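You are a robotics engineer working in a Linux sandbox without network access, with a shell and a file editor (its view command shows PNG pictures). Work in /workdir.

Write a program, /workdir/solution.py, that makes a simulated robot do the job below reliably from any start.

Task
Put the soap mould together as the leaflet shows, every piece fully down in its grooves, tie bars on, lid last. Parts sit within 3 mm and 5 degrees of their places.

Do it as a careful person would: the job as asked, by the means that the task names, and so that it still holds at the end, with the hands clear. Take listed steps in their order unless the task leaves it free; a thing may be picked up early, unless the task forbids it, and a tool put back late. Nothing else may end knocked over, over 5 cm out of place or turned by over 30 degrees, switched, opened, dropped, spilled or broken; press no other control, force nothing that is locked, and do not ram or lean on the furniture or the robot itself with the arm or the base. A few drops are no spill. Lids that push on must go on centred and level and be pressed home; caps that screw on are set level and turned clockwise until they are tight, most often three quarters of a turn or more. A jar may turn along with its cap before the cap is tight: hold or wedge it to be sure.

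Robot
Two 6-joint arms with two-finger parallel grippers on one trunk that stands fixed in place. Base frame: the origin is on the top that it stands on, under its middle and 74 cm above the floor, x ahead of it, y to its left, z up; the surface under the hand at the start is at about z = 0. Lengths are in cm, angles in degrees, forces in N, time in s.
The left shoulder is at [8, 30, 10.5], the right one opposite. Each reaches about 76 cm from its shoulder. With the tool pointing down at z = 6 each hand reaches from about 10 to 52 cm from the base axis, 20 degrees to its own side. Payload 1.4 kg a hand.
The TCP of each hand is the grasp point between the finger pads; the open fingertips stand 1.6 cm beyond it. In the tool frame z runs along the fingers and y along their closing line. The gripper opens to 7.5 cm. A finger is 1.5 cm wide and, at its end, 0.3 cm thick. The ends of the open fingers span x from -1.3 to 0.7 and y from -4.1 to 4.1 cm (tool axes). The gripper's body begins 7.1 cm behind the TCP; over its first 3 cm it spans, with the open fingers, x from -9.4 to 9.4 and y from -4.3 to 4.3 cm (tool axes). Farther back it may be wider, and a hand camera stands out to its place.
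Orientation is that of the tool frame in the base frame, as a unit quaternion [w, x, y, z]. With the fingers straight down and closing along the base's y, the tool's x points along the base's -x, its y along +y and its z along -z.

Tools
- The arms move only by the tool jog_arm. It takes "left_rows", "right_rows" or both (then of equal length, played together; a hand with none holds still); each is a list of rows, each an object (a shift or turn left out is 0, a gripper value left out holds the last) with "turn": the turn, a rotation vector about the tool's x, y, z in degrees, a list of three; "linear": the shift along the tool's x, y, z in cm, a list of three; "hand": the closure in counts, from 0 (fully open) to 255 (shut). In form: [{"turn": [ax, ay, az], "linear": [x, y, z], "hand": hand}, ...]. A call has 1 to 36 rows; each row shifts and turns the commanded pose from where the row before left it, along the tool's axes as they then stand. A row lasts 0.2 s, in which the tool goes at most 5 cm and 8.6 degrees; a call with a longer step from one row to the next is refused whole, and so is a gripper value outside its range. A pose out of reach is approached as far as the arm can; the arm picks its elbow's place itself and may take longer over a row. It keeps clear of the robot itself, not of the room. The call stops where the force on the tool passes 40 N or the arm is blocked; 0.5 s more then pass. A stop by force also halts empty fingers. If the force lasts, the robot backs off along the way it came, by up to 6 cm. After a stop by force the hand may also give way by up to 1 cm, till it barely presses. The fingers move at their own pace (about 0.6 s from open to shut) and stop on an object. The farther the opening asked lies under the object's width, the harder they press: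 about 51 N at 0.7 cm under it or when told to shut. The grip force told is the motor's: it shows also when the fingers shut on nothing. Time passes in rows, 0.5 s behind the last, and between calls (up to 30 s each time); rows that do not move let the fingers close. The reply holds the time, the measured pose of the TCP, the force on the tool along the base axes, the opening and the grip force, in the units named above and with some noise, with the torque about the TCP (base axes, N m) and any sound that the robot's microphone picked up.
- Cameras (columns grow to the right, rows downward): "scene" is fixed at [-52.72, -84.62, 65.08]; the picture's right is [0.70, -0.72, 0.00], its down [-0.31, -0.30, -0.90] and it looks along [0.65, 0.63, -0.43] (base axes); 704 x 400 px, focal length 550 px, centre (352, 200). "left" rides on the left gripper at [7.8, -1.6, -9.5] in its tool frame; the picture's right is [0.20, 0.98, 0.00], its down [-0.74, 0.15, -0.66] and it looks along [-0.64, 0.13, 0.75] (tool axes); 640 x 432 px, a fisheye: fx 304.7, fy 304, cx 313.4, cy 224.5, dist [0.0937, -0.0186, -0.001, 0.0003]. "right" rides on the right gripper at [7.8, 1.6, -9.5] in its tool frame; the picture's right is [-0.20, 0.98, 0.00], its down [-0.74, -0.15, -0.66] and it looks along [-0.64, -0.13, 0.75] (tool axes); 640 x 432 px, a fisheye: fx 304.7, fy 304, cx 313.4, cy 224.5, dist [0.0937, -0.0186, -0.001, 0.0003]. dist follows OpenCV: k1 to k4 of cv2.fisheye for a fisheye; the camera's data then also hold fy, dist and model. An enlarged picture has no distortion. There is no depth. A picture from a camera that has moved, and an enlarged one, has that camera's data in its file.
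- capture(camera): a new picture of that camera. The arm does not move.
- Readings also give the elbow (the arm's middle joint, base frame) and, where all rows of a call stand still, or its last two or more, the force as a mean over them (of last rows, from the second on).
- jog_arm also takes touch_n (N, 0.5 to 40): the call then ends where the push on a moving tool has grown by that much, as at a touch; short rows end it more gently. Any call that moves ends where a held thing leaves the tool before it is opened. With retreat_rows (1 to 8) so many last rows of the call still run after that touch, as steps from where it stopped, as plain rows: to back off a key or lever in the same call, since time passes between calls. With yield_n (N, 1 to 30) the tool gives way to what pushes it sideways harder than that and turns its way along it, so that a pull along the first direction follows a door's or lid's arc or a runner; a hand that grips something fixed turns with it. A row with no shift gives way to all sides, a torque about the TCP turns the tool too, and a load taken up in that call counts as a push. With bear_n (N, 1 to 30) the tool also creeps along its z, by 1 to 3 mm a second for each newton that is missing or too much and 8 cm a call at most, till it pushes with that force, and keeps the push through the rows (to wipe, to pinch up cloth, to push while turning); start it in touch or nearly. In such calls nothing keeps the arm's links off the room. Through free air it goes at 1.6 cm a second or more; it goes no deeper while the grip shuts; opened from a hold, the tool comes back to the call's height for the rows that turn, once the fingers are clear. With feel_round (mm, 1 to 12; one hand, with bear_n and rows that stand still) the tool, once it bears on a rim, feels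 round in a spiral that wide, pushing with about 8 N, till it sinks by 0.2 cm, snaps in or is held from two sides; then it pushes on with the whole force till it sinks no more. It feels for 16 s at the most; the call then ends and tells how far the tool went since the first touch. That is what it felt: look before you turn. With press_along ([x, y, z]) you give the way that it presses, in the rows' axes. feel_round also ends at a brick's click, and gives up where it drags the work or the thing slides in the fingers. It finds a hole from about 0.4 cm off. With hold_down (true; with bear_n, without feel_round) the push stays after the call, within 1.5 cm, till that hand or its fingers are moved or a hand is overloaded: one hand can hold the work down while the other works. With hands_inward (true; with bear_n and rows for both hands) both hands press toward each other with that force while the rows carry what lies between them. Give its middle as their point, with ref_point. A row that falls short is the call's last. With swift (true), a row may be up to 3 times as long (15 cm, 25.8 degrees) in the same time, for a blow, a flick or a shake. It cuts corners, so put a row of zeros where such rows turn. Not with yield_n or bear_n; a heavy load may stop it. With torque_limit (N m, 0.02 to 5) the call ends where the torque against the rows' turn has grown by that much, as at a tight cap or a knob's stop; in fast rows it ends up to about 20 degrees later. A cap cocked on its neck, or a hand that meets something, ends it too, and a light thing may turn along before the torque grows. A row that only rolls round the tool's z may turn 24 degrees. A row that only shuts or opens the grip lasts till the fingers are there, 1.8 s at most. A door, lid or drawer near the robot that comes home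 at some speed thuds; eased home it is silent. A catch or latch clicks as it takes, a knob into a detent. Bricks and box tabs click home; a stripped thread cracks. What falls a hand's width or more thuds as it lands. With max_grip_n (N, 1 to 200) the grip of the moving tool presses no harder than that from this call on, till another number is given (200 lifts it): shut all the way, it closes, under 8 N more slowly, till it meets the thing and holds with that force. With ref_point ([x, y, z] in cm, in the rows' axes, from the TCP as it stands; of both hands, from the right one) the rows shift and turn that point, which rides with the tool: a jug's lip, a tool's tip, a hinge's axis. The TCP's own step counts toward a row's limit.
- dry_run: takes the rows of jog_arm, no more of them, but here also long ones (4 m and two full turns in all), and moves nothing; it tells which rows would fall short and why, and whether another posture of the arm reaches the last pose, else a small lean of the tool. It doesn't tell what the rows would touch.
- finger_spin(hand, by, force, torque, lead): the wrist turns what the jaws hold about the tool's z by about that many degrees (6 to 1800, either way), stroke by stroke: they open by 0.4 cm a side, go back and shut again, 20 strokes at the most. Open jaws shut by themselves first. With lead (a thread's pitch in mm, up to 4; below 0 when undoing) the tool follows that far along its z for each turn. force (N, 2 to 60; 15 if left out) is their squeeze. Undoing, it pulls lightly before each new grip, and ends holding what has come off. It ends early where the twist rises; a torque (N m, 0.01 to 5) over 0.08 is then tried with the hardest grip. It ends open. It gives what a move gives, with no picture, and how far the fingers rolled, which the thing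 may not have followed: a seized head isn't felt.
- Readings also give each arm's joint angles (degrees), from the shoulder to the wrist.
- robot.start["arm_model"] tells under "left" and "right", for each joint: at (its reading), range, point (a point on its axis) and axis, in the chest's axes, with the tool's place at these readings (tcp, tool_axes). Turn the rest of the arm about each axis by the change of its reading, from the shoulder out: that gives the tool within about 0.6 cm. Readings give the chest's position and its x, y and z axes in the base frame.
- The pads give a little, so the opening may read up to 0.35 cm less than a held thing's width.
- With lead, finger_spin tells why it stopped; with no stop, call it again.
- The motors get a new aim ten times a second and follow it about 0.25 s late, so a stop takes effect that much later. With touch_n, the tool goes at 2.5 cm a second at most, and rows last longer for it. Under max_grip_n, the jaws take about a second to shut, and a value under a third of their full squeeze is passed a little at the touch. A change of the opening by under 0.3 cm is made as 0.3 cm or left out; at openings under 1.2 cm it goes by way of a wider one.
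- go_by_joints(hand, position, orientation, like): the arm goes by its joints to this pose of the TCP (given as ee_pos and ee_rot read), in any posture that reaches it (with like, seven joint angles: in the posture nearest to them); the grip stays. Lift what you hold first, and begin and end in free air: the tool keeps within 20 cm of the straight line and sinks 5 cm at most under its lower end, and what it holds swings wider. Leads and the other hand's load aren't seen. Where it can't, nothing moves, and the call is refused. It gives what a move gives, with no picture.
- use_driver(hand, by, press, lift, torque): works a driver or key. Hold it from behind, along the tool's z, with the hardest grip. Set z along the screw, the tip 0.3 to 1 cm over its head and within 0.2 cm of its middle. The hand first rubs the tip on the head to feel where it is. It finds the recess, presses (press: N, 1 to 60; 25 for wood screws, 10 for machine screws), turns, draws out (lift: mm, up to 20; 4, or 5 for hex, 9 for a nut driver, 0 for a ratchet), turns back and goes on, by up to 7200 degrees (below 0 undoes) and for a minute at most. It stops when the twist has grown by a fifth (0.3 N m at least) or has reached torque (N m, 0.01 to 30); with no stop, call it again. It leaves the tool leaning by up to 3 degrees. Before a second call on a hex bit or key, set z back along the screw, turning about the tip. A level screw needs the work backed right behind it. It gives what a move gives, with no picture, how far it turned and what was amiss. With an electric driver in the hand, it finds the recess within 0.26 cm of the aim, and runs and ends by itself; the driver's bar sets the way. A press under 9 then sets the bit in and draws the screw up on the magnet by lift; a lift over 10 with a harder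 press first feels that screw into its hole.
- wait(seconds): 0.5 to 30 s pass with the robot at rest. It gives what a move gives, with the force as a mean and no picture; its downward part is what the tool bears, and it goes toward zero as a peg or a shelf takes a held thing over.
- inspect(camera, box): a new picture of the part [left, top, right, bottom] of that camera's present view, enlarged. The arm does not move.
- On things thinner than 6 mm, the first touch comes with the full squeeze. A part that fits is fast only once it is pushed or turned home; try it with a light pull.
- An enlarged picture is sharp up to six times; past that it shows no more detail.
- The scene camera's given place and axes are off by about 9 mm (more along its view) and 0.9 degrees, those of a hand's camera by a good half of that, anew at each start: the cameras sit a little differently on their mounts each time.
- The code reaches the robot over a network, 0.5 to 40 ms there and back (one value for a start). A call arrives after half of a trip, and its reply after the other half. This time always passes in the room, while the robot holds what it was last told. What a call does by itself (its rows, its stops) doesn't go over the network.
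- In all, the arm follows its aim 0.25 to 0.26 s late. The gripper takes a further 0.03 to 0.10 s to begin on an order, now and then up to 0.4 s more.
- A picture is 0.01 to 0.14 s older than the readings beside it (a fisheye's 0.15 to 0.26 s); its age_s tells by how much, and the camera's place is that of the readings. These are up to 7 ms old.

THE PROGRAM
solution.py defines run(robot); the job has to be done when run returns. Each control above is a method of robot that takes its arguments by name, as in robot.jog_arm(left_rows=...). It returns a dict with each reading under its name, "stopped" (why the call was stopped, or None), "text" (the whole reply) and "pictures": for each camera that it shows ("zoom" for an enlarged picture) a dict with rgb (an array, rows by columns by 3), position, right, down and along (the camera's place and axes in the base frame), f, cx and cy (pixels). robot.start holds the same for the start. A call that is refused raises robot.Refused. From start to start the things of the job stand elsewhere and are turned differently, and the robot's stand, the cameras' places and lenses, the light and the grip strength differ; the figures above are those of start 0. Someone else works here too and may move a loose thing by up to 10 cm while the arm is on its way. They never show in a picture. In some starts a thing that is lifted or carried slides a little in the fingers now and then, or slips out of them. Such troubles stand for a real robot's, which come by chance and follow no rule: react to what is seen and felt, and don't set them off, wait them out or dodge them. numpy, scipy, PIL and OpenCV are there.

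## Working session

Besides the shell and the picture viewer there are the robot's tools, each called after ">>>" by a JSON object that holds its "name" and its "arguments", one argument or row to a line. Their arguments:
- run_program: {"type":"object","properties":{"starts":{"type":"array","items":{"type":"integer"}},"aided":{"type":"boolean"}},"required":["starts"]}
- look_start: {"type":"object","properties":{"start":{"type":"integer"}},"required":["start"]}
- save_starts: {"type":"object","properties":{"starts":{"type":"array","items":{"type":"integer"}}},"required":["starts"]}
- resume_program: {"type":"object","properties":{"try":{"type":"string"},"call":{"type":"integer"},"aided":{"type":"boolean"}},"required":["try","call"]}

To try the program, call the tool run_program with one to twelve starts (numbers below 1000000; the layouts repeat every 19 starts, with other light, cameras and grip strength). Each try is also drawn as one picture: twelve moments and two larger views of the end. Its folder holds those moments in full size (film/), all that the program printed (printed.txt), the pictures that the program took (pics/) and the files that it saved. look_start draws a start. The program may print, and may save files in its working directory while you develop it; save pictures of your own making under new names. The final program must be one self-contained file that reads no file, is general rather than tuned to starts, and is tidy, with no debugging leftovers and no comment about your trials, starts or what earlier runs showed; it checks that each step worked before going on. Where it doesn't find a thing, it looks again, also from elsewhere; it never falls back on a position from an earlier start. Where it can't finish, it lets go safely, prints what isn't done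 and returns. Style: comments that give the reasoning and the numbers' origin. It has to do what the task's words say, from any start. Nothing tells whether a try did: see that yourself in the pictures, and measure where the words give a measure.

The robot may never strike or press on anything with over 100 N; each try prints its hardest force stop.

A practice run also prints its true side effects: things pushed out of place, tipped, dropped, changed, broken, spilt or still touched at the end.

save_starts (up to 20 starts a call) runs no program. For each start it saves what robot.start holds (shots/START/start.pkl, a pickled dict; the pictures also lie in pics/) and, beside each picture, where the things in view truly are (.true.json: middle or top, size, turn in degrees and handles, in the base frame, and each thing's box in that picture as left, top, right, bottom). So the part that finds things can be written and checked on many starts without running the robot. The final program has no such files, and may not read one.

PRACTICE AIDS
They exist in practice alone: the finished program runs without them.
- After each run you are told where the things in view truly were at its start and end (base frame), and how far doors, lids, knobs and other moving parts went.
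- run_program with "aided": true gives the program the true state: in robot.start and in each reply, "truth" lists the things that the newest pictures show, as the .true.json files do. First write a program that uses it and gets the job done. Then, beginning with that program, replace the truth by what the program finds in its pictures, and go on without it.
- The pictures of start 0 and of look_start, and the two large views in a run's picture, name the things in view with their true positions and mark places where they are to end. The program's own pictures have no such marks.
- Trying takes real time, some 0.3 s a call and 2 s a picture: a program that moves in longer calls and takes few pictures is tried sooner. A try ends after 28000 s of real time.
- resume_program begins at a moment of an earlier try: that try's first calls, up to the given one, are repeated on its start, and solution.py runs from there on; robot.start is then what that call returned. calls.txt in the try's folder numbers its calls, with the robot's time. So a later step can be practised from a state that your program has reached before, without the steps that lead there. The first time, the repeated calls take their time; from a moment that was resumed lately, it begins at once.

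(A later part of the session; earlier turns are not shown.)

View /workdir/pics/m.png

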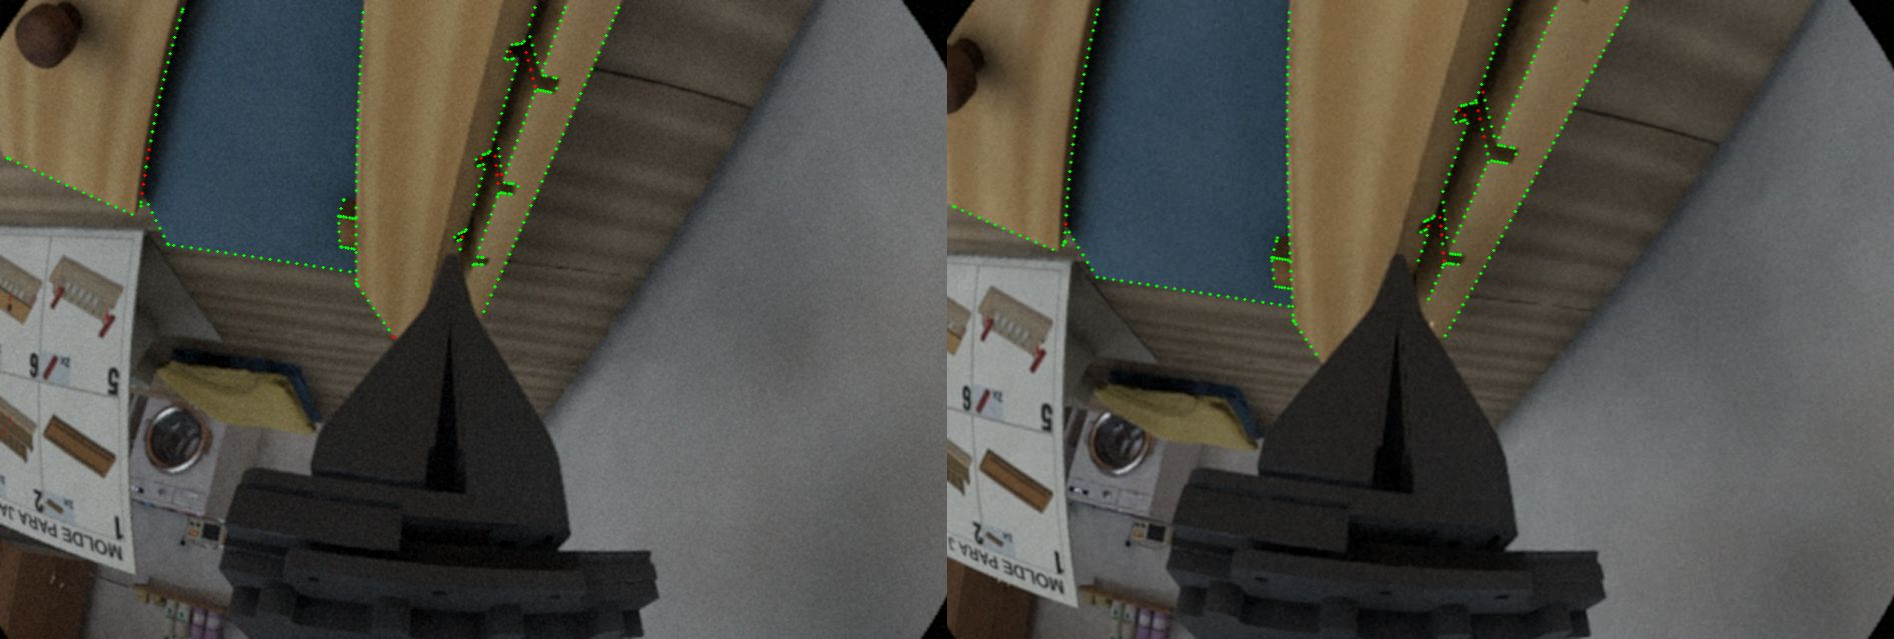

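```bash
cd /workdir; wc -l src/*.py; cat src/a_geom.py src/b_shapes.py
```

```text
   105 src/a_geom.py
   183 src/b_shapes.py
   168 src/c_vision.py
   200 src/d_world.py
   341 src/e_hand.py
   153 src/f_find.py
   180 src/g_seat.py
   237 src/h_scene.py
   271 src/i_take.py
   221 src/j_job.py
    17 src/z_run.py
  2076 total
import re
from functools import partial
from itertools import product

import cv2
import numpy as np
from scipy.linalg import block_diag


# ---------------------------------------------------------------- rigid motions
# A pose is a 4 x 4 matrix in cm. A twist is (shift in cm, rotation vector in radians).

DEG = np.pi / 180
UP = np.array([0.0, 0.0, 1.0])


def unit(v):
    v = np.asarray(v, float)
    return v / np.maximum(np.linalg.norm(v, axis=-1, keepdims=True), 1e-12)


def rot(vector):
    return cv2.Rodrigues(np.asarray(vector, float).reshape(3))[0]


def rotvec(R):
    v = np.array([R[2, 1] - R[1, 2], R[0, 2] - R[2, 0], R[1, 0] - R[0, 1]]) / 2
    sine, cosine = np.linalg.norm(v), (np.trace(R) - 1) / 2
    if cosine < -0.99:
        return cv2.Rodrigues(np.ascontiguousarray(R))[0].ravel()
    return v * np.arctan2(sine, cosine) / max(sine, 1e-12)


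def nearest_rotation(M):
    u, _, vt = np.linalg.svd(np.asarray(M, float))
    return u @ vt


def pose(R=np.eye(3), p=(0, 0, 0)):
    T = np.eye(4)
    T[:3, :3], T[:3, 3] = R, p
    return T


def shift(x=0.0, y=0.0, z=0.0):
    return pose(p=(x, y, z))


def turn(x=0.0, y=0.0, z=0.0):
    """A turn by a rotation vector in degrees."""
    return pose(rot(np.array([x, y, z]) * DEG))


def inv(T):
    return pose(T[:3, :3].T, -T[:3, :3].T @ T[:3, 3])


def apply(T, points):
    return np.asarray(points, float) @ T[:3, :3].T + T[:3, 3]


def from_twist(t):
    return pose(rot(t[3:]), t[:3])


def to_twist(T):
    return np.r_[T[:3, 3], rotvec(T[:3, :3])]


def carry(T):
    """Converts a twist in the axes of T into a twist in the axes that T is given in."""
    R = T[:3, :3]
    return np.block([[R, np.cross(T[:3, 3], R.T).T], [np.zeros((3, 3)), R]])


def blend(A, B, share):
    """The pose on the straight way from A to B."""
    return pose(A[:3, :3] @ rot(share * rotvec(A[:3, :3].T @ B[:3, :3])),
                A[:3, 3] + share * (B[:3, 3] - A[:3, 3]))


def gap(A, B):
    """Distance (cm) and angle (degrees) between two poses."""
    t = to_twist(inv(A) @ B)
    return np.linalg.norm(t[:3]), np.linalg.norm(t[3:]) / DEG


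def heading(T):
    return np.arctan2(T[1, 0], T[0, 0]) / DEG


def upright(T):
    """The level pose on the table below T, with its heading."""
    return shift(*T[:2, 3]) @ turn(z=heading(T))


def wrap(angle, period=360.0):
    return (angle + period / 2) % period - period / 2


def spread(x, y, z, about_x, about_y, about_z):
    """Standard deviations of a twist, given in cm and degrees."""
    return np.array([x, y, z, about_x * DEG, about_y * DEG, about_z * DEG])


# ---------------------------------------------------------------- the parts
# Sizes in cm, measured on enlarged pictures of the kit. Every part has its origin in the middle
# of its underside, x along its length, y through its thickness and z up.

BASE_SIZE = (37.0, 15.0, 2.6)
SIDE_SIZE = (33.0, 1.4, 7.3)
END_SIZE = (9.6, 0.975, 6.0)
DIVIDER_SIZE = (9.6, 0.35, 5.45)
TIE_SIZE = (12.8, 2.2, 1.5)
LID_SIZE, PLUG_SIZE = (27.8, 11.3, 1.0), (25.7, 8.1, 0.4)  # the plug under the lid goes into the mould
PLAY = 0.1  # a groove is this much wider and longer than its side
GROOVE_Y, GROOVE_FLOOR = 4.95, 1.2
SLOT_DEPTH, SLOT_PITCH, END_X = 0.6, 4.414, 13.535
END_SLOT, DIVIDER_SLOT = 1.1, 0.5
PIN_X, PIN_WIDTH, PIN_TOP = 15.3, 0.8, 9.2
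MOULD_TOP = BASE_SIZE[2] + END_SIZE[2]
KNOB_WIDTH, KNOB_TOP = 3.0, 4.0
BOARD_TOP, HOLDER_TOP = 1.4, 3.0  # the two blue boards, and the wooden holders on them
RACK_X, RACK_Y, STAND_Y = 4.6 * np.arange(7) - 13.6, 5.0, (4.5, 10.0)  # the holders' slots
HOLDER_PLAY = 0.15

# Colours of upward faces as the hand cameras show them; only their differences are used.
PAINT = dict(table=(128, 118, 103), beech=(142, 110, 76), pine=(170, 147, 105), white=(208, 210, 212),
             red=(165, 77, 76), blue=(73, 98, 117), walnut=(87, 65, 51), grip=(58, 58, 58))
WALL, NOOK = -0.35, -1.0  # log brightness of an upright face, and of a face inside a groove


def taper(low, high, z, paint, nooks=(), shaded=True):
    """A piece between two rectangles (x limits, y limits) at the heights z. nooks names its
    faces inside grooves: 0 to 5 for -x, +x, -y, +y, -z, +z."""
    corners = [[[(sorted(r[0])[i], sorted(r[1])[j], h) for r, h in zip((low, high), z)]
                for j in (0, 1)] for i in (0, 1)]
    return corners, np.log(PAINT[paint]), NOOK * np.isin(range(6), nooks), shaded and paint != 'grip'


def block(x, y, z, paint, nooks=(), shaded=True):
    return taper((x, y), (x, y), z, paint, nooks, shaded)


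def around(middle, width):
    return middle - width / 2, middle + width / 2


class Shape:
    """A part as a union of six-faced pieces, with points along its outer edges. Round details
    are given as rough pieces (lumps), which hide things but have no edges to fit. glare is how much
    brighter or darker than expected the light may make a face."""

    def __init__(self, pieces, lumps=(), bevel=0.03, glare=0.25):
        corners, self.paints, self.nooks, self.shaded = map(np.array, zip(*pieces, *lumps))
        self.solid, self.bevel, self.glare = len(pieces), bevel, glare
        self.tips = corners.reshape(-1, 3)
        self.bounds = np.array([self.tips.min(0), self.tips.max(0)])
        body = corners[:max(self.solid, 1)].reshape(-1, 3)  # the bounds without the lumps
        self.body = np.array([body.min(0), body.max(0)])
        self.corners = np.stack(np.meshgrid(*self.body.T), -1).reshape(-1, 3)
        self.middle, self.size = self.body.mean(0), np.ptp(self.body, axis=0)
        faces = np.concatenate([np.moveaxis(corners, 1 + axis, 1) for axis in range(3)], 1)
        middles = faces.mean((2, 3))
        self.normals = unit(np.cross(faces[:, :, 1, 1] - faces[:, :, 0, 0], faces[:, :, 1, 0] - faces[:, :, 0, 1]))
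        self.normals *= np.sign((self.normals * (middles - middles.mean(1, keepdims=True))).sum(2, keepdims=True))
        self.offsets = (self.normals * middles).sum(2)
        planes = np.rint(200 * np.dstack([self.normals, self.offsets])).astype(int).reshape(-1, 4)
        self.planes = np.unique(planes, axis=0, return_inverse=True)[1].reshape(-1, 6)

        rows = [np.zeros((0, 13))]
        for piece, normals in zip(corners[:self.solid], self.normals):
            for a, b, c in ((0, 1, 2), (1, 2, 0), (2, 0, 1)):
                for i, j in ((0, 0), (0, 1), (1, 0), (1, 1)):
                    start, end = piece.transpose(a, b, c, 3)[:, i, j]
                    along, n1, n2 = unit(end - start), normals[2 * b + i], normals[2 * c + j]
                    p = start + np.arange(0.08, np.linalg.norm(end - start) - 0.079, 0.08)[:, None] * along
                    # A piece's edge is an edge of the part where its three other quadrants are empty.
                    p = p[np.all([self.distance(p + 0.01 * d, self.solid) > 0 for d in (n1 + n2, n1 - n2, n2 - n1)], 0)]
                    rows.append(np.c_[p, np.tile(np.r_[along, n1, n2, len(rows)], (len(p), 1))])
        rows = np.vstack(rows)
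        self.points, self.along, self.face1, self.face2 = (rows[:, k:k + 3] for k in (0, 3, 6, 9))
        self.edge = rows[:, 12].astype(int)
        self.short = np.bincount(self.edge)[self.edge] < 16

    def distance(self, points, pieces=None):
        """How far points lie outside the part at least; below 0 inside."""
        return (np.tensordot(points, self.normals[:pieces], (1, 2)) - self.offsets[:pieces]).max(2).min(1)

    def tones(self, piece, face, up):
        """The log colours of faces, which are the darker the less they look up."""
        shade = self.shaded[piece] * np.interp(self.normals[piece, face] @ up, (-1, 0, 1), (NOOK, WALL, 0))
        return self.paints[piece] + np.minimum(shade, self.nooks[piece, face])[:, None]

    def cast(self, origin, rays):
        """For rays from one point: the distance to the part, the piece and the face that they meet."""
        reach = np.full(len(rays), np.inf)
        piece, face = np.zeros(len(rays), int), np.zeros(len(rays), int)
        t = (self.bounds - origin)[:, None] / np.where(rays == 0, 1e-12, rays)
        near = np.flatnonzero(np.maximum(t.min(0).max(1), 0) <= t.max(0).min(1))
        if len(near):
            rate = np.tensordot(self.normals.swapaxes(0, 1), rays[near], (2, 1))
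            t = (self.offsets - self.normals @ origin).T[:, :, None] / np.where(rate == 0, 1e-12, rate)
            enter, leave = np.where(rate < 0, t, -np.inf), np.where(rate < 0, np.inf, t).min(0)
            first = enter.max(0)
            first[(first > leave) | (first < 0)] = np.inf
            k, n = first.argmin(0), np.arange(len(near))
            reach[near], piece[near], face[near] = first[k, n], k, enter[:, k, n].argmax(0)
        return reach, piece, face


def plain(size, paint, **details):
    return Shape([block(around(0, size[0]), around(0, size[1]), (0, size[2]), paint)], **details)


def base_shape():
    length, width, height = BASE_SIZE
    rise, half = (GROOVE_FLOOR, height), (SIDE_SIZE[0] + PLAY) / 2
    inner, outer = around(GROOVE_Y, SIDE_SIZE[1] + PLAY)
    return Shape([block(around(0, length), around(0, width), (0, GROOVE_FLOOR), 'beech', [5]),
                  block((-half, half), (-inner, inner), rise, 'beech', [2, 3]),
                  block((-half, half), (outer, width / 2), rise, 'beech', [2]),
                  block((-half, half), (-outer, -width / 2), rise, 'beech', [3]),
                  block((half, length / 2), around(0, width), rise, 'beech', [0]),
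                  block((-half, -length / 2), around(0, width), rise, 'beech', [1])])


def side_shape():
    """Its slots face -y."""
    length, thick, height = SIDE_SIZE
    slots = [around(-END_X, END_SLOT),
             *[around(k * SLOT_PITCH, DIVIDER_SLOT) for k in range(-2, 3)],
             around(END_X, END_SLOT)]
    teeth = between_slots(-length / 2, length / 2, slots)
    back = SLOT_DEPTH - thick / 2
    pieces = [block(around(0, length), (back, thick / 2), (0, height), 'pine', [2])]
    pieces += [block(x, (-thick / 2, back), (0, height), 'pine', [f for f in (0, 1) if abs(x[f]) < length / 2])
               for x in teeth]
    pins = [block(around(x, PIN_WIDTH), around(0, PIN_WIDTH), (height, PIN_TOP), 'beech') for x in (-PIN_X, PIN_X)]
    return Shape(pieces, pins)


def lid_shape():
    """The light may show its rim as bright as its top, so only its outline counts."""
    plate = PLUG_SIZE[2], PLUG_SIZE[2] + LID_SIZE[2]
    return Shape([block(around(0, PLUG_SIZE[0]), around(0, PLUG_SIZE[1]), (0, plate[0]), 'pine', [0, 1, 2, 3]),
                  block(around(0, LID_SIZE[0]), around(0, LID_SIZE[1]), plate, 'pine', shaded=False)],
                 [block(around(0, KNOB_WIDTH), around(0, KNOB_WIDTH), (plate[1], KNOB_TOP), 'walnut')], 0.24)


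def between_slots(low, high, slots):
    """The stretches from low to high that these slots leave."""
    return np.r_[low, np.ravel(slots), high].reshape(-1, 2)


def rack_shape():
    """The board with the slotted block that the dividers and end boards stand in."""
    length, rise, row = around(0.1, 31.0), (BOARD_TOP, HOLDER_TOP), around(RACK_Y, END_SIZE[0] + HOLDER_PLAY)
    slots = [around(x, size[1] + HOLDER_PLAY) for x, size in zip(RACK_X, 5 * [DIVIDER_SIZE] + 2 * [END_SIZE])]
    return Shape([block(around(0, 35), around(0, 23), (0, BOARD_TOP), 'blue'),
                  block(length, (RACK_Y - 5.8, row[0]), rise, 'beech', [3]),
                  block(length, (row[1], RACK_Y + 5.8), rise, 'beech', [2]),
                  *[block(x, row, rise, 'beech', [f for f in (0, 1) if x[f] not in length])
                    for x in between_slots(*length, slots)]], bevel=0.1)


def stand_shape():
    """The board with the two holders that the sides stand in."""
    length, slots = (2.45, 11.9), [around(y, SIDE_SIZE[1] + HOLDER_PLAY) for y in STAND_Y]
    holders = [block(around(x, 3), y, (BOARD_TOP, HOLDER_TOP), 'beech') for x in (-11.1, 11.1) for y in between_slots(*length, slots)]
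    return Shape([block(around(0, 35), around(0, 25), (0, BOARD_TOP), 'blue'), *holders], bevel=0.1)


# Sections through a finger in the tool's axes: z, the limits in x, and the thickness.
FINGER = [(-5.0, (-5.2, 0.75), 2.34), (-1.0, (-2.5, 0.72), 0.72), (0.9, (-1.12, 0.73), 0.39), (1.6, (-0.38, 0.7), 0.28)]


def finger_shape(sign):
    """The finger on this side of y, with its pad at y = 0; the lump is its carriage."""
    pieces = [taper((a[1], (0, sign * a[2])), (b[1], (0, sign * b[2])), (a[0], b[0]), 'grip')
              for a, b in zip(FINGER, FINGER[1:])]
    return Shape(pieces, [block((-5.5, 1.0), (0, sign * 2.6), (-7.1, FINGER[0][0]), 'grip')], 0.05)


def palm_shape():
    return Shape([], [block((-9.4, 2.5), (-6.5, 6.5), (-9.0, -6.5), 'grip')])
```

```bash
cd /workdir; cat src/e_hand.py
```

```text
# ---------------------------------------------------------------- the arms

JOINTS = [0, 1, 3, 4, 5, 6]  # of the seven readings the third never moves
BACKLASH = np.array([0.11, 0.035, 0.01, 0.01, 0.04, 0.035]) * DEG  # how far a moving link trails its reading
DEAD_BAND = 0.2 * DEG  # how far the first joint's link trails its command, at least
FIRST_JOINT, LAST_JOINT = np.eye(6)[[0, 5]]
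# The first joint follows small steps; the others stick and then jump by half a degree. So a
# correction uses the first of these sets of joints that will do.
JOINT_SETS = np.array([[1, 0, 0, 0, 0, 0], [1, 0, 0, 0, 0, 1], [1, 1, 1, 1, 0, 0], [1, 1, 1, 1, 0, 1], [1, 1, 1, 1, 1, 1]])
FULL_OPENING = 7.5
FRICTION = 9.0  # N; in free air the force reads up to 7
# Sizes of the arm's errors: the joints' zeros, their sag for each N m, the seat of the whole arm,
# and a slack of the tool that changes from move to move.
SLACK = spread(0.07, 0.07, 0.07, 0.17, 0.17, 0.17)
ARM_DOUBT = np.r_[np.full(6, 1.8 * DEG), np.array([0.1, 0.15, 0.15, 0.7, 0.7, 0.5]) * DEG,
                  spread(0.7, 0.4, 0.4, 0.5, 0.9, 0.5), SLACK]
FINGERS, PALM = (finger_shape(-1), finger_shape(1)), palm_shape()
BODY = np.array([(x, y, -7.1) for x in np.linspace(-9.4, 9.4, 11) for y in np.linspace(-4.3, 4.3, 5)])


class Trouble(Exception):
    """A step did not come out as it should."""


class Jam(Trouble):
    """The hand or its load has met something that is in the way."""


class Slip(Trouble):
    """The held part has left the fingers."""

    def __init__(self, part):
        super().__init__(f'the {part.name} slipped out')
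        self.part = part


def aimed(lean):
    """A tool that points down and leans ahead along x, with its camera behind it."""
    return turn(y=180 - lean)


def read_pose(position, quaternion):
    w, vector = quaternion[0], np.array(quaternion[1:], float)
    return pose(rot(2 * np.arctan2(np.linalg.norm(vector), w) * unit(vector)), position)


def row(start, end):
    step = to_twist(inv(start) @ end)
    return {'linear': step[:3].tolist(), 'turn': (step[3:] / DEG).tolist()}


def camera_pose(data):
    return pose(nearest_rotation(np.array([data['right'], data['down'], data['along']]).T), data['position'])


class Hand:
    """One arm. Its poses are true ones: the readings with the learned errors added."""

    def __init__(self, world, robot, side):
        self.world, self.robot, self.side = world, robot, side
        model, chest = robot.start['arm_model'][side], np.array(robot.start['chest position'])
        self.home, self.points = np.array(model['at'])[JOINTS] * DEG, np.array(model['point'])[JOINTS] + chest
        self.axes, self.limits = unit(np.array(model['axis'])[JOINTS]), np.array(model['range'])[JOINTS].T * DEG
        self.home_tool = pose(nearest_rotation(np.array(model['tool_axes']).T), model['tcp'] + chest)
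        self.foot = shift(*self.points[0])
        self.at = world.reserve(ARM_DOUBT)
        self.slack = slice(self.at.stop - 6, self.at.stop)

        self.reading = read_pose(robot.start[side + '_ee_pos'], robot.start[side + '_ee_rot'])
        self.command, self.joints = self.reading, self.home
        self.lead, self.trail = 0.0, np.eye(4)  # what the command has beyond the tool: in the first joint, and else
        self.held, self.width, self.gripped = None, 0.0, None  # a part, and its width and pose when it was taken
        self.camera = Thing(world, side + ' camera')
        self.camera.put(self, inv(self.reading) @ camera_pose(robot.start['pictures'][side]),
                        spread(0.35, 0.35, 0.8, 0.5, 0.5, 0.5))
        self.fingers = [Thing(world, side + ' finger', shape, 'grip') for shape in FINGERS]
        self.palm = Thing(world, side + ' palm', PALM, 'grip')
        self.palm.put(self, np.eye(4), np.zeros(6))
        self.read(robot.start)

    # ---- geometry

    def chain(self, joints):
        """The tool's pose at these joint angles, and the joints' axes and points."""
        R, p, axes, points = np.eye(3), np.zeros(3), [], []
        for axis, point, angle in zip(self.axes, self.points, joints - self.home):
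            axes.append(R @ axis)
            points.append(R @ point + p)
            R = R @ rot(axis * angle)
            p = points[-1] - R @ point
        return pose(R, p) @ self.home_tool, np.array(axes), np.array(points)

    def loads(self, joints):
        """The torques of the arm's weight (N m), from rough masses of its links."""
        tool, axes, points = self.chain(joints)
        middles = np.array([points[0], points[1:3].mean(0), points[2:4].mean(0), points[3], points[4],
                            apply(tool, (-3.5, 0, -9))])
        weights = np.array([0, 13, 10, 4.5, 4, 7])[:, None] * -UP / 100
        return np.array([np.cross(middles[j:] - points[j], weights[j:]).sum(0) @ axes[j] for j in range(6)])

    def inverse(self, goal, joints, limits):
        """Joint angles for a pose of the bare model, and by how much they miss it (cm; 3 degrees count as one)."""
        scale = np.array([1, 1, 1, 20, 20, 20])
        for _ in range(40):
            tool, axes, points = self.chain(joints)
            miss = scale * np.r_[goal[:3, 3] - tool[:3, 3], rotvec(goal[:3, :3] @ tool[:3, :3].T)]
            slope = scale[:, None] * np.c_[np.cross(axes, tool[:3, 3] - points), axes].T
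            pinned = np.where(joints <= limits[0], miss @ slope < 0, (joints >= limits[1]) & (miss @ slope > 0))
            slope[:, pinned] = 0
            step = np.linalg.solve(slope.T @ slope + 0.1 * np.eye(6), miss @ slope)
            joints = np.clip(joints + step / max(1, np.abs(step).max() / 0.4), *limits)
            if np.abs(step).max() < 1e-4:
                break
        return joints, np.linalg.norm(miss)

    def errors(self):
        zeros, sag, seat, slack = self.world.state[self.at].reshape(4, 6)
        return zeros, sag, self.foot @ from_twist(seat) @ inv(self.foot), from_twist(slack)

    def true_pose(self, joints):
        zeros, sag, seat, slack = self.errors()
        return seat @ self.chain(joints + zeros + sag * self.load)[0] @ slack

    @property
    def pose(self):
        return self.true_pose(self.joints)

    def slope(self):
        zeros, sag = self.errors()[:2]
        tool, axes, points = self.chain(self.joints + zeros + sag * self.load)
        by_joint = np.c_[np.cross(axes, tool[:3, 3] - points) @ tool[:3, :3], axes @ tool[:3, :3]].T
        slope = np.zeros((6, len(self.world.state)))
        slope[:, self.at] = np.c_[by_joint, by_joint * self.load, carry(inv(tool) @ self.foot), np.eye(6)]
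        return slope

    def solve(self, goal, near=None, margin=0.7):
        """The joint readings that bring the tool to a true pose, and by how much they miss it."""
        zeros, sag, seat, slack = self.errors()
        if near is None:
            out = goal[:3, 3] - self.points[0]
            bearing = np.arctan2(out[1], out[0])
            near = np.r_[bearing, self.home[1:5], np.clip(wrap(bearing / DEG - heading(goal) + 180), -110, 110) * DEG]
        limits = self.limits + np.array([[margin], [-margin]]) * DEG
        for _ in range(2):
            error = zeros + sag * self.loads(near)
            joints, miss = self.inverse(inv(seat) @ goal @ inv(slack), near + error, limits + error)
            near = joints - error
        return near, miss

    def reaches(self, *poses, margin=3.0):
        return all(self.solve(goal, margin=margin)[1] < 0.05 for goal in poses)

    def strain(self, goal):
        """How near the joints' limits a pose takes the arm: 0 in the middle of their ranges, over 1 at a limit."""
        joints, miss = self.solve(goal)
        return 100 * miss + np.power(2 * (joints - self.limits.mean(0)) / np.ptp(self.limits, axis=0), 4).sum()

    def clear(self, tool):
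        """Whether the arm can come down into this pose without meeting itself. That is in question
        only near its own foot, and there the robot's dry run tells, for a pose 5 mm nearer still."""
        out = (tool[:3, 3] - self.points[0]) * (1, 1, 0)
        if np.linalg.norm(out) > 26:
            return True
        above, down = (self.solve(pose(p=z * UP - 0.5 * unit(out)) @ tool)[0] for z in (10, 0))
        path = [*np.linspace(self.joints, above, 5)[1:], down]
        poses = [self.command, *[self.chain(joints)[0] for joints in path]]
        text = self.robot.dry_run(**{self.side + '_rows': list(map(row, poses, poses[1:]))})['text']
        return not re.search(rf'fall short: row [\d, ]*{len(path)} ', text)

    def room(self, tool, opening, apart=()):
        """The least distance of the hand in this pose from the table and from things."""
        fingers = [shape.points[::6] + (0, sign * opening / 2, 0) for sign, shape in zip((-1, 1), FINGERS)]
        points = apply(tool, np.vstack([BODY, *fingers]))
        return min(points[:, 2].min(), self.world.room(points, apart))

    # ---- readings

    def place(self, reading):
        """Takes in a new reading of the tool. The farther it has moved, the less of its slack is known."""
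        distance, angle = gap(self.reading, reading)
        keep = np.exp(-0.005 - distance / 20 - angle / 40)
        self.world.loosen(self.slack, SLACK * np.sqrt(1 - keep ** 2), keep)
        self.reading, self.motors = reading, self.inverse(reading, self.motors, self.limits + [[-1], [1]])[0]
        self.joints = np.clip(self.joints, self.motors - BACKLASH, self.motors + BACKLASH)
        self.load = self.loads(self.joints)

    def read(self, reply):
        self.motors = np.array(reply[self.side + '_joint angles'])[JOINTS] * DEG
        self.place(read_pose(reply[self.side + '_ee_pos'], reply[self.side + '_ee_rot']))
        self.opening, self.squeeze = reply[self.side + '_width'], reply[self.side + '_finger_force']
        self.force = np.array(reply[self.side + '_wrist_force'])
        for sign, finger in zip((-1, 1), self.fingers):
            finger.put(self, shift(y=sign * self.opening / 2), spread(0.02, 0.02, 0.02, 0, 0, 0))

    def capture(self):
        data = self.robot.capture(camera=self.side)['pictures'][self.side]
        self.place(camera_pose(data) @ inv(self.camera.rest))
        return Picture(data)

    def enlarge(self, picture, spot, size):
        """An enlarged picture of size cm round a point, or None if the camera doesn't show that."""
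        seen = apply(inv(self.camera.pose), spot)
        pixel = picture.project(seen)
        if seen[2] < 1 or not picture.shows(pixel, 15):
            return None
        half = np.clip(picture.f[0] * size / 2 / np.linalg.norm(seen), 50, 110)
        middle = np.clip(pixel, half, picture.size - half)
        box = [int(v) for v in np.r_[middle - half, middle + half]]
        return Picture(self.robot.inspect(camera=self.side, box=box)['pictures']['zoom'])

    def look(self, *spots, size=8.0, picture=None):
        """Improves the world from a new picture, and from enlarged ones round spots (thing, point).
        Returns the fit; things that are not where they were thought to be have no say in it."""
        pictures = [picture or self.capture()]
        traced = [thing for thing in self.world.known() if thing.paint != 'grip']
        fit = self.agree(pictures, traced)
        closer = [p for p in (self.enlarge(pictures[0], apply(spot[0].pose, spot[1]), size) for spot in spots) if p]
        if closer and fit.traced:
            fit.pictures = pictures + closer
            fit.refine((3.0, 1.8))
        fit.accept()
        return fit

    def agree(self, pictures, traced):
        """The fit of as many of these things as agree with the pictures."""
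        while True:
            fit = Fit(self.world, self.camera, pictures, traced).search().refine()
            if fit.support()[0] < 0.6 and traced:
                first = fit.support()[0], fit.step
                fit.move(-fit.step)
                if fit.search(2.5).refine().support()[0] < first[0]:
                    fit.move(first[1] - fit.step)
                    fit.refine((3.0, 1.8))
            wrong = [thing for thing in traced if fit.belief(thing) < 0.3]
            if not wrong:
                return fit
            fit.undo()
            traced = [thing for thing in traced if thing not in wrong]

    # ---- motion

    def trim(self):
        """Learns what friction and sag now keep the tool from its command. This is for free air only."""
        here = self.chain(self.joints + self.lead * FIRST_JOINT)[0]
        if gap(here, self.command)[0] > 2.5:  # too much for friction: the robot has cut the command short
            self.command = here
        self.trail = inv(here) @ self.command

    def play(self, path, opening=None, **options):
        """Moves through joint readings, a row each."""
        rows = []
        for last, joints in zip([self.joints, *path], path):
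            self.lead = np.clip(self.lead + 10 * (joints[0] - last[0]), -DEAD_BAND, DEAD_BAND)
            rows.append(self.chain(joints + self.lead * FIRST_JOINT)[0] @ self.trail)
        return self.send(rows, opening, **options)

    def send(self, commands, opening=None, rest=1, **options):
        """Sends commanded poses as rows. Returns why the arm stopped early, or None."""
        rows = []
        for command in commands:
            distance, angle = gap(self.command, command)
            count = int(max(distance / 4.8, angle / 8.3)) + 1  # a row's limits are 5 cm and 8.6 degrees
            for between in [blend(self.command, command, (k + 1) / count) for k in range(count)]:
                rows.append(row(self.command, between))
                self.command = between
        rows += [{} for _ in range(rest)]
        if opening is not None:
            rows[0]['hand'] = int(round(255 * (1 - opening / FULL_OPENING)))
        for first in range(0, len(rows), 36):
            reply = self.robot.jog_arm(**{self.side + '_rows': rows[first:first + 36]}, **options)
            self.read(reply)
            if reply['stopped']:
                self.command = self.reading
                return reply['stopped']

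    def course(self, poses, pace, start=None):
        """Joint readings along straight lines through true poses, at pace cm a row."""
        path, last = [self.joints], self.pose if start is None else start
        for goal in poses:
            distance, angle = gap(last, goal)
            count = int(max(distance / pace, angle / (2 * pace))) + 1
            for k in range(count):
                path.append(self.solve(blend(last, goal, (k + 1) / count), path[-1])[0])
            last = goal
        return path[1:]

    def line(self, *poses, pace=2.0, **options):
        return self.play(self.course(poses, pace), **options)

    def swing(self, goal, pace=3.0, **options):
        """Goes a long way: evenly in the joints, which keeps within their ranges, and between
        poses that point down with an even change of height and lean."""
        start, end = self.pose, self.solve(goal)[0]
        distance, angle = gap(start, goal)
        count = int(max(distance / pace, angle / (2 * pace), np.abs(end - self.joints).max() / DEG / 8)) + 1
        path = []
        for share in np.arange(1, count + 1) / count:
            joints = self.joints + share * (end - self.joints)
            if max(start[2, 2], goal[2, 2]) < -0.6:
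                over = blend(inv(upright(start)) @ start, inv(upright(goal)) @ goal, share)
                joints = self.solve(upright(self.true_pose(joints)) @ over, joints)[0]
            path.append(joints)
        return self.play(path, **options)

    def hop(self, joints, moved=JOINT_SETS[-1]):
        """Goes to these readings from 1 cm above, and with the last joint from one side. Friction
        then holds the joints back alike each time, and as it will when the tool is lowered."""
        above = self.solve(shift(z=1) @ self.true_pose(joints), joints)[0]
        detour = moved * ((above - joints) * [0, 1, 1, 1, 0, 0] - 1.2 * DEG * LAST_JOINT)
        return self.play([joints + share * detour for share in (1, 1, 0.5, 0)] if detour.any() else [joints])

    def steer(self, errors, tries=5):
        """Corrects the pose in free air till all of errors(pose of the tool) are under 1. If it meets
        something on the way down, it takes back what it had put down to friction, and says False."""
        trail = self.trail
        for _ in range(tries):
            now = errors(self.pose)
            if np.abs(now).max() < 1:
                break
            slope = np.array([errors(self.true_pose(self.joints + 1e-3 * e)) - now for e in np.eye(6)]).T / 1e-3
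            for moved in JOINT_SETS:
                step = np.linalg.solve((slope * moved).T @ (slope * moved) + 100 * np.eye(6), -now @ slope * moved)
                if np.abs(now + slope @ step).max() < 0.95:
                    break
            self.trim()
            self.hop(np.clip(self.joints + step, *self.limits), moved)
            if self.force[2] > FRICTION:
                self.trail = trail
                self.relax()
                return False
        self.trim()
        return True

    def relax(self):
        """Stops pushing against whatever the hand has met."""
        self.play([self.joints])

    def grip(self, opening, **options):
        self.send([], opening, rest=6, **options)
```

```bash
cd /workdir; cat src/i_take.py
```

```text
# ---------------------------------------------------------------- taking and letting go

MEETING = np.array([33.0, 0.0, 25.0])  # 40 cm from both arms' feet, and half a gripper's width over the pins
TIP = 1.6  # from the tool's centre to the fingers' ends
SIDE_GRASP = shift(z=5.8) @ aimed(18)


def plate_grasp(plate):
    """Leaning well, so that the camera sees both lower corners and the wrist reaches over the mould."""
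    return shift(z=plate.shape.size[2] - 1.6) @ aimed(33)


def over(thing, grasp, opening, height):
    """The tool's pose so high over a grasp. Open fingers come down along the faces that they are to pinch."""
    across = thing.pose[:3, np.abs(grasp[:3, 1]).argmax()] * (opening > 0)
    return pose(p=height * unit(UP - across[2] * across)) @ thing.pose @ grasp


def top_face(part):
    """The middle of the face of a lying part that is uppermost, in the part's axes."""
    lie = max((turn(x=angle) for angle in (0, 90, 180, 270)), key=lambda lie: (part.pose @ lie)[2, 2])
    return shift(*part.shape.middle) @ lie @ shift(z=np.abs(lie[:3, 2]) @ part.shape.size / 2)


def lean_of(part):
    """How far a thin part has fallen over: 0 when it stands, 90 degrees either way when it lies."""
    return np.arcsin(np.clip(part.pose[2, 1], -1, 1)) / DEG


class Handling(Scene):
    """Gets parts into the fingers, however they lie. A grasp is the tool's pose in a part's axes."""

    def approach(self, hand, thing, grasp, opening):
        """Brings the open fingers round a thing in stages. False if it is no longer where it was."""
        def errors(height, tool):
            return to_twist(inv(over(thing, grasp, opening, height)) @ tool) / spread(0.35, 0.15, 0.3, 1.2, 1.5, 1.2)
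        self.fly(hand, self.raised(hand, over(thing, grasp, opening, 8)), opening)
        for height, pace in ((8, 2), (3.8, 2), (0, 1)):
            goal = over(thing, grasp, opening, height)
            self.go(hand, goal, pace=pace)
            if hand.pose[2, 3] > goal[2, 3] + 2 or hand.force[2] > FRICTION:  # far out, friction explains 1.5 cm
                return False
            hand.trim()
            if thing.parent is None:
                thing.loosen(spread(0.15, 0.15, 0.03, 0.3, 0.3, 0.7))
            fit = hand.look()
            if thing not in fit.traced or height and not fit.confirms(thing):
                return False
            # The fingers have to be in line before they pass the thing's top.
            if height < 8 and not hand.steer(lambda tool: errors(height, tool) / (2 if height else 1), 3):
                return False
        return hand.pose[2, 3] < goal[2, 3] + 1

    def width(self, part, grasp):
        return KNOB_WIDTH if part is self.lid else part.shape.size[np.abs(grasp[:3, 1]).argmax()]

    def close(self, hand, width, force=200):
        """Shuts the fingers, and tells whether they hold something this wide; the pads give by 1 mm."""
        hand.grip(0, max_grip_n=force)
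        return abs(hand.opening - width + 0.1) < min(0.3, width / 2)

    def withdraw(self, hand, spare, away=6 * UP):
        """Opens the fingers by so much, and draws them away."""
        hand.held = None
        hand.relax()
        hand.grip(min(hand.opening + spare, FULL_OPENING))
        self.go(hand, pose(p=away) @ hand.pose)

    def pinch(self, hand, part, grasp, spare):
        """Tries to close the fingers on a part. By its edges, their ends go down on what it lies on."""
        width, edges = self.width(part, grasp), part in self.thin and abs(grasp[2, 1]) > 0.7
        way = [grasp] if edges else []
        if width + 0.5 > FULL_OPENING:
            # They span a side with 2 mm to spare: one draws up to its edge, and the other swings down about that one.
            rolled = grasp @ shift(0, width / 2, TIP) @ turn(x=13) @ shift(0, -width / 2, -TIP)
            grasp, way = rolled @ shift(y=0.8), [rolled @ shift(y=-0.8), grasp @ shift(y=-1.1)]
        if not self.approach(hand, part, grasp, min(width + spare, FULL_OPENING)):
            return False
        if way:
            self.go(hand, *[part.pose @ tool for tool in way], shift(z=-0.9) @ part.pose @ way[-1], pace=0.3)
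        return self.close(hand, width, 15 if edges and part in self.dividers else 200)  # a divider is not to buckle

    def hold(self, hand, part):
        """Takes note that the fingers have a part. The pads square it up; along them it stays where it was."""
        local = inv(hand.pose) @ part.pose
        if part is not self.lid:
            across = max([*local[:3, :3].T, *-local[:3, :3].T], key=lambda axis: axis[1])
            local = pose(rot(np.cross(across, (0, 1, 0)))) @ local
        local[1, 3] -= apply(local, part.shape.middle)[1]
        if part in self.dividers + self.ends and local[2, 2] > 0:  # a plate has no top or bottom
            local = local @ shift(z=part.shape.size[2]) @ turn(x=180)
        sure = part.parent in (self.stand, self.rack, self.base) or part in self.ties
        part.put(hand, local, np.zeros(6))
        part.loosen(spread(0.15, 0.08, 0.15, 0.7, 1.0, 0.7) if sure else self.play_in_hand(part) / 2)
        hand.held, hand.width, hand.gripped = part, hand.opening, local
        self.handled.add(part)

    def take(self, hand, parts, choose, spare):
        """Lifts one of some alike parts, with the grasp that choose(part) finds. One that has fallen waits
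        for those that stand, as that makes room round it. If none can be gripped, a loose one is moved."""
        for attempt in range(10):
            parts = sorted(parts, key=lambda part: part.parent is None)
            part = next((part for part in parts if part.known and choose(part) is not None), parts[-1])
            if part.parent is None:
                self.find_again(hand, part)
            grasp = choose(part)
            if grasp is not None and self.pinch(hand, part, grasp, spare):
                break
            if hand.squeeze > 5:
                self.withdraw(hand, 1.5)
            if part.parent is not None:
                self.find_again(hand, part if attempt or part.parent is self.base else part.parent)
            elif grasp is None:
                (self.erect if part in self.thin and 12 < abs(lean_of(part)) < 58 else self.nudge)(hand, part)
        else:
            raise Trouble(f'the {part.name} could not be gripped')
        # What stands in a slot is drawn straight out of it.
        stood, holder = part.pose, part.parent
        self.hold(hand, part)
        self.go(hand, shift(z=6.5 if holder is self.base else 2.5) @ (stood @ inv(part.local) if holder else hand.pose), pace=0.8)
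        self.rise(hand, inward=3 * (holder is self.rack))
        self.inspect(hand)

    def inspect(self, hand):
        picture = hand.capture()
        self.look_in_hand(hand, hand, picture)
        hand.look(picture=picture)

    def release(self, hand, spare, away=6 * UP):
        """Lets go of the held part where it is."""
        hand.held.put(None, hand.held.pose, spread(0.3, 0.3, 0.3, 2, 2, 2))
        self.withdraw(hand, spare, away)

    def put_back(self, hand, lies=(STILL, HALF_TURN)):
        """Sets the held part down at its home, in the one of these turns that the hand reaches best."""
        part = hand.held
        board, home = self.homes[part]
        places = [board.pose @ home @ shift(*-apply(lie, part.shape.middle)[:2], -apply(lie, part.shape.corners)[:, 2].min()) @ lie
                  for lie in lies]
        place = min(places, key=lambda place: hand.solve(place @ inv(part.local), margin=5)[1])
        self.fly(hand, shift(z=3) @ place @ inv(part.local))
        self.inspect(hand)
        self.go(hand, *[shift(z=z) @ place @ inv(part.local) for z in (2.5, -0.3)], pace=0.5)
        self.release(hand, 1.2, -6 * hand.pose[:3, 2])

    def delivers(self, hand, grasp, places, margin=2.0):
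        """Whether the hand can lower a part that it holds so into one of these places."""
        return any(hand.reaches(place @ grasp, shift(z=4) @ place @ grasp, margin=margin) for place in places)

    def best_grasp(self, hand, part, grasps, spare, places=()):
        """The first of these grasps with room for the hand to come down and to shut, that reaches the part
        and one of its places, or None."""
        def fits(grasp, room):
            width = spare and self.width(part, grasp)
            opening = min(width + spare, FULL_OPENING)
            heights = 0, 2, 8, SKY + 2 - (part.pose @ grasp)[2, 3]
            tools = [over(part, grasp, opening, height) for height in heights]
            stages = [(tool, opening) for tool in tools[:3]] + [(tools[0], width), (tools[0], (width + opening) / 2)]
            # Over the rack's far end the wrist is at its limit: it leans by a degree more for each cm of height.
            slacks = 0.05 + np.add(heights, 2) / 3 * (part in self.thin)
            return (all(hand.room(*stage, [part]) > room for stage in stages)
                    and all(hand.solve(tool, margin=3)[1] < slack for tool, slack in zip(tools, slacks))
                    and (not places or self.delivers(hand, grasp, places, 5.0))
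                    and hand.clear(tools[0]))
        return next((grasp for room in (0.25, 0.05) for grasp in grasps if fits(grasp, room)), None)

    # ---- parts that lie where the fingers have no room

    def draw(self, hand, part, path, headings):
        """Presses on a part with the lowest corner of the shut fingers, and leads that along a path."""
        before = part.pose
        touches = [inv(before) @ pose(p=path[0] + 0.6 * UP) @ turn(z=angle) @ aimed(lean) @ shift(-0.7, 0, -TIP)
                   for lean in (20, 5, 35) for angle in headings]
        touch = self.best_grasp(hand, part, touches, 0)
        if touch is None:
            raise Trouble(f'the {part.name} lies where the hand cannot take it')
        if self.approach(hand, part, touch, 0):
            tools = [pose(p=point - path[0] - 0.8 * UP) @ part.pose @ touch for point in path]
            self.go(hand, tools[0], pace=0.3)
            self.go(hand, *tools[1:], pace=0.3, bear_n=2)
            self.withdraw(hand, 0)

    def nudge(self, hand, part):
        """Draws a lying part 3 cm by its top: away from what is in the way, and to easier reach."""
        top = part.pose @ top_face(part)
        outline = apply(part.pose, part.shape.points[::10]) + 0.3 * UP
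        ways = np.array([turn(z=heading(top) + angle)[:3, 0] for angle in range(0, 360, 30)])
        runs = np.cumprod([[self.world.room(outline + length * way, [part]) > -0.2 for length in np.arange(0.5, 5.1, 0.5)]
                           for way in ways], axis=1).sum(1) / 2
        out = (top[:3, 3] - hand.points[0]) * (1, 1, 0)
        wish = runs @ ways / len(ways) + (32 * unit(out) - out) / 15
        way = ways[np.argmax(ways @ wish + runs)]
        # The fingers come down behind the middle, so that it doesn't tip, or ahead of the lid's knob.
        start = top[:3, 3] + (4.2 if part is self.lid else -0.4) * way
        self.draw(hand, part, [start, start + 4.5 * way],  # the soft arm lags by a third of that
                  np.arctan2(out[1], out[0]) / DEG + np.array([0, 45, -45, 90, -90]))
        part.put(None, pose(p=2.5 * way) @ part.pose, np.zeros(6))

    def erect(self, hand, part):
        """Draws a leaning part upright over its foot, by the upper corner of its top."""
        lean = lean_of(part)
        corner = (0, np.sign(lean) * (part.shape.size[1] / 2 - 0.15), part.shape.size[2])
        path = [apply(part.pose @ turn(x=-share * lean), corner) for share in np.linspace(0, 1, 6)]
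        self.draw(hand, part, path, heading(part.pose) + np.array([0, 180]))

    # ---- sides and plates

    def usual_grasps(self, hand, part):
        """A plate is taken from whichever end is easier. A side has to keep the way that it faced in the stand."""
        if part in self.sides:
            board, home = self.homes[part]
            return [turn(z=180 * ((board.pose @ home)[0, 0] < 0)) @ SIDE_GRASP]
        return sorted((flip @ plate_grasp(part) for flip in (STILL, HALF_TURN)),
                      key=lambda grasp: hand.strain(upright(part.pose) @ grasp))

    def take_thin(self, hand, parts, spare):
        """Gets a side or a plate into its usual grasp; a shallower one has to do where something is in the
        way. A part that lies is taken by its long edges first."""
        def choose(part):
            grasps = [shift(z=z) @ grasp for z in (0, 0.7, 1.4, 2) for grasp in self.usual_grasps(hand, part)]
            if abs(lean_of(part)) > 58:
                grasps = [top_face(part) @ flip @ shift(along, 0, 0.4 - part.shape.size[1]) @ aimed(lean) @ shift(z=-TIP)
                          for lean in (0, 10, -10, 20, -20, 35, -35) for along in (-2.5, -3.9, 0, 2.5, 3.9) for flip in (STILL, HALF_TURN)]
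            return self.best_grasp(hand, part, grasps, spare)
        self.take(hand, parts, choose, spare)
        if by_edges(hand.held):
            self.turn_in_hand(hand, hand.held)

    def turn_in_hand(self, hand, part):
        """The other hand holds a side by its foot or a plate by one end, while this one changes from its edges to its faces."""
        helper = self.other(hand)
        end = min((STILL, HALF_TURN), key=lambda end: (inv(part.local @ end) @ shift(z=-9))[0, 3])
        if part in self.sides:
            borrowed, final = end @ shift(6, 0, 1.2), self.usual_grasps(hand, part)
        else:
            # The fingers keep 15 mm from the helper's; a plate may be taken either way up.
            borrowed = end @ shift(*part.shape.middle) @ shift(part.shape.size[0] / 2 - 0.8) @ HALF_TURN @ aimed(90)
            final = [way @ flip @ shift(-0.7) @ plate_grasp(part) for flip in (STILL, HALF_TURN)
                     for way in (STILL, shift(z=part.shape.size[2]) @ turn(x=180))]
        self.pass_over(hand, helper, [borrowed, borrowed @ HALF_TURN])
        self.pass_over(helper, hand, [grasp for grasp in final if part in self.sides or grasp[0, 3] * inv(part.local)[0, 3] < 0])

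    def pass_over(self, giver, taker, grasps):
        """Passes the held part to the other hand, in the turn and with the grasp that strain both arms least."""
        part, given = giver.held, inv(giver.held.local)
        options = []
        for grasp, yaw, roll, pitch in product(grasps, range(0, 360, 30), range(0, 360, 30), (-25, 0, 25)):
            turned = turn(z=yaw) @ turn(y=pitch) @ turn(x=roll)
            place = pose(p=MEETING - apply(turned, (given + grasp)[:3, 3] / 2)) @ turned
            corners, tools = apply(place, part.shape.corners), [(giver, place @ given), (taker, place @ grasp)]
            if (corners[:, 0].max() < LEAFLET_X and corners[:, 2].min() > SKY + 2
                    and all(tool[:3, 2] @ unit(MEETING - hand.points[0] - 30 * UP) > 0.3 for hand, tool in tools)):
                tools.append((taker, place @ grasp @ shift(z=-9)))
                options.append((sum(hand.strain(tool) for hand, tool in tools), place, grasp))
        _, place, grasp = min(options, key=lambda option: option[0])
        self.fly(giver, place @ given)
        self.inspect(giver)
        self.fly(taker, part.pose @ grasp @ shift(z=-9), 4.5)
        for back in (4, 0):
            taker.trim()
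            taker.look()
            self.go(taker, part.pose @ grasp @ shift(z=-back), pace=1)
        if not self.close(taker, part.shape.size[1]):
            self.withdraw(taker, 3, -9 * taker.pose[:3, 2])
            raise Trouble(f'the {part.name} could not be passed from hand to hand')
        self.hold(taker, part)
        self.withdraw(giver, 3, -8 * giver.pose[:3, 2])
        self.park(giver)
        self.inspect(taker)
```

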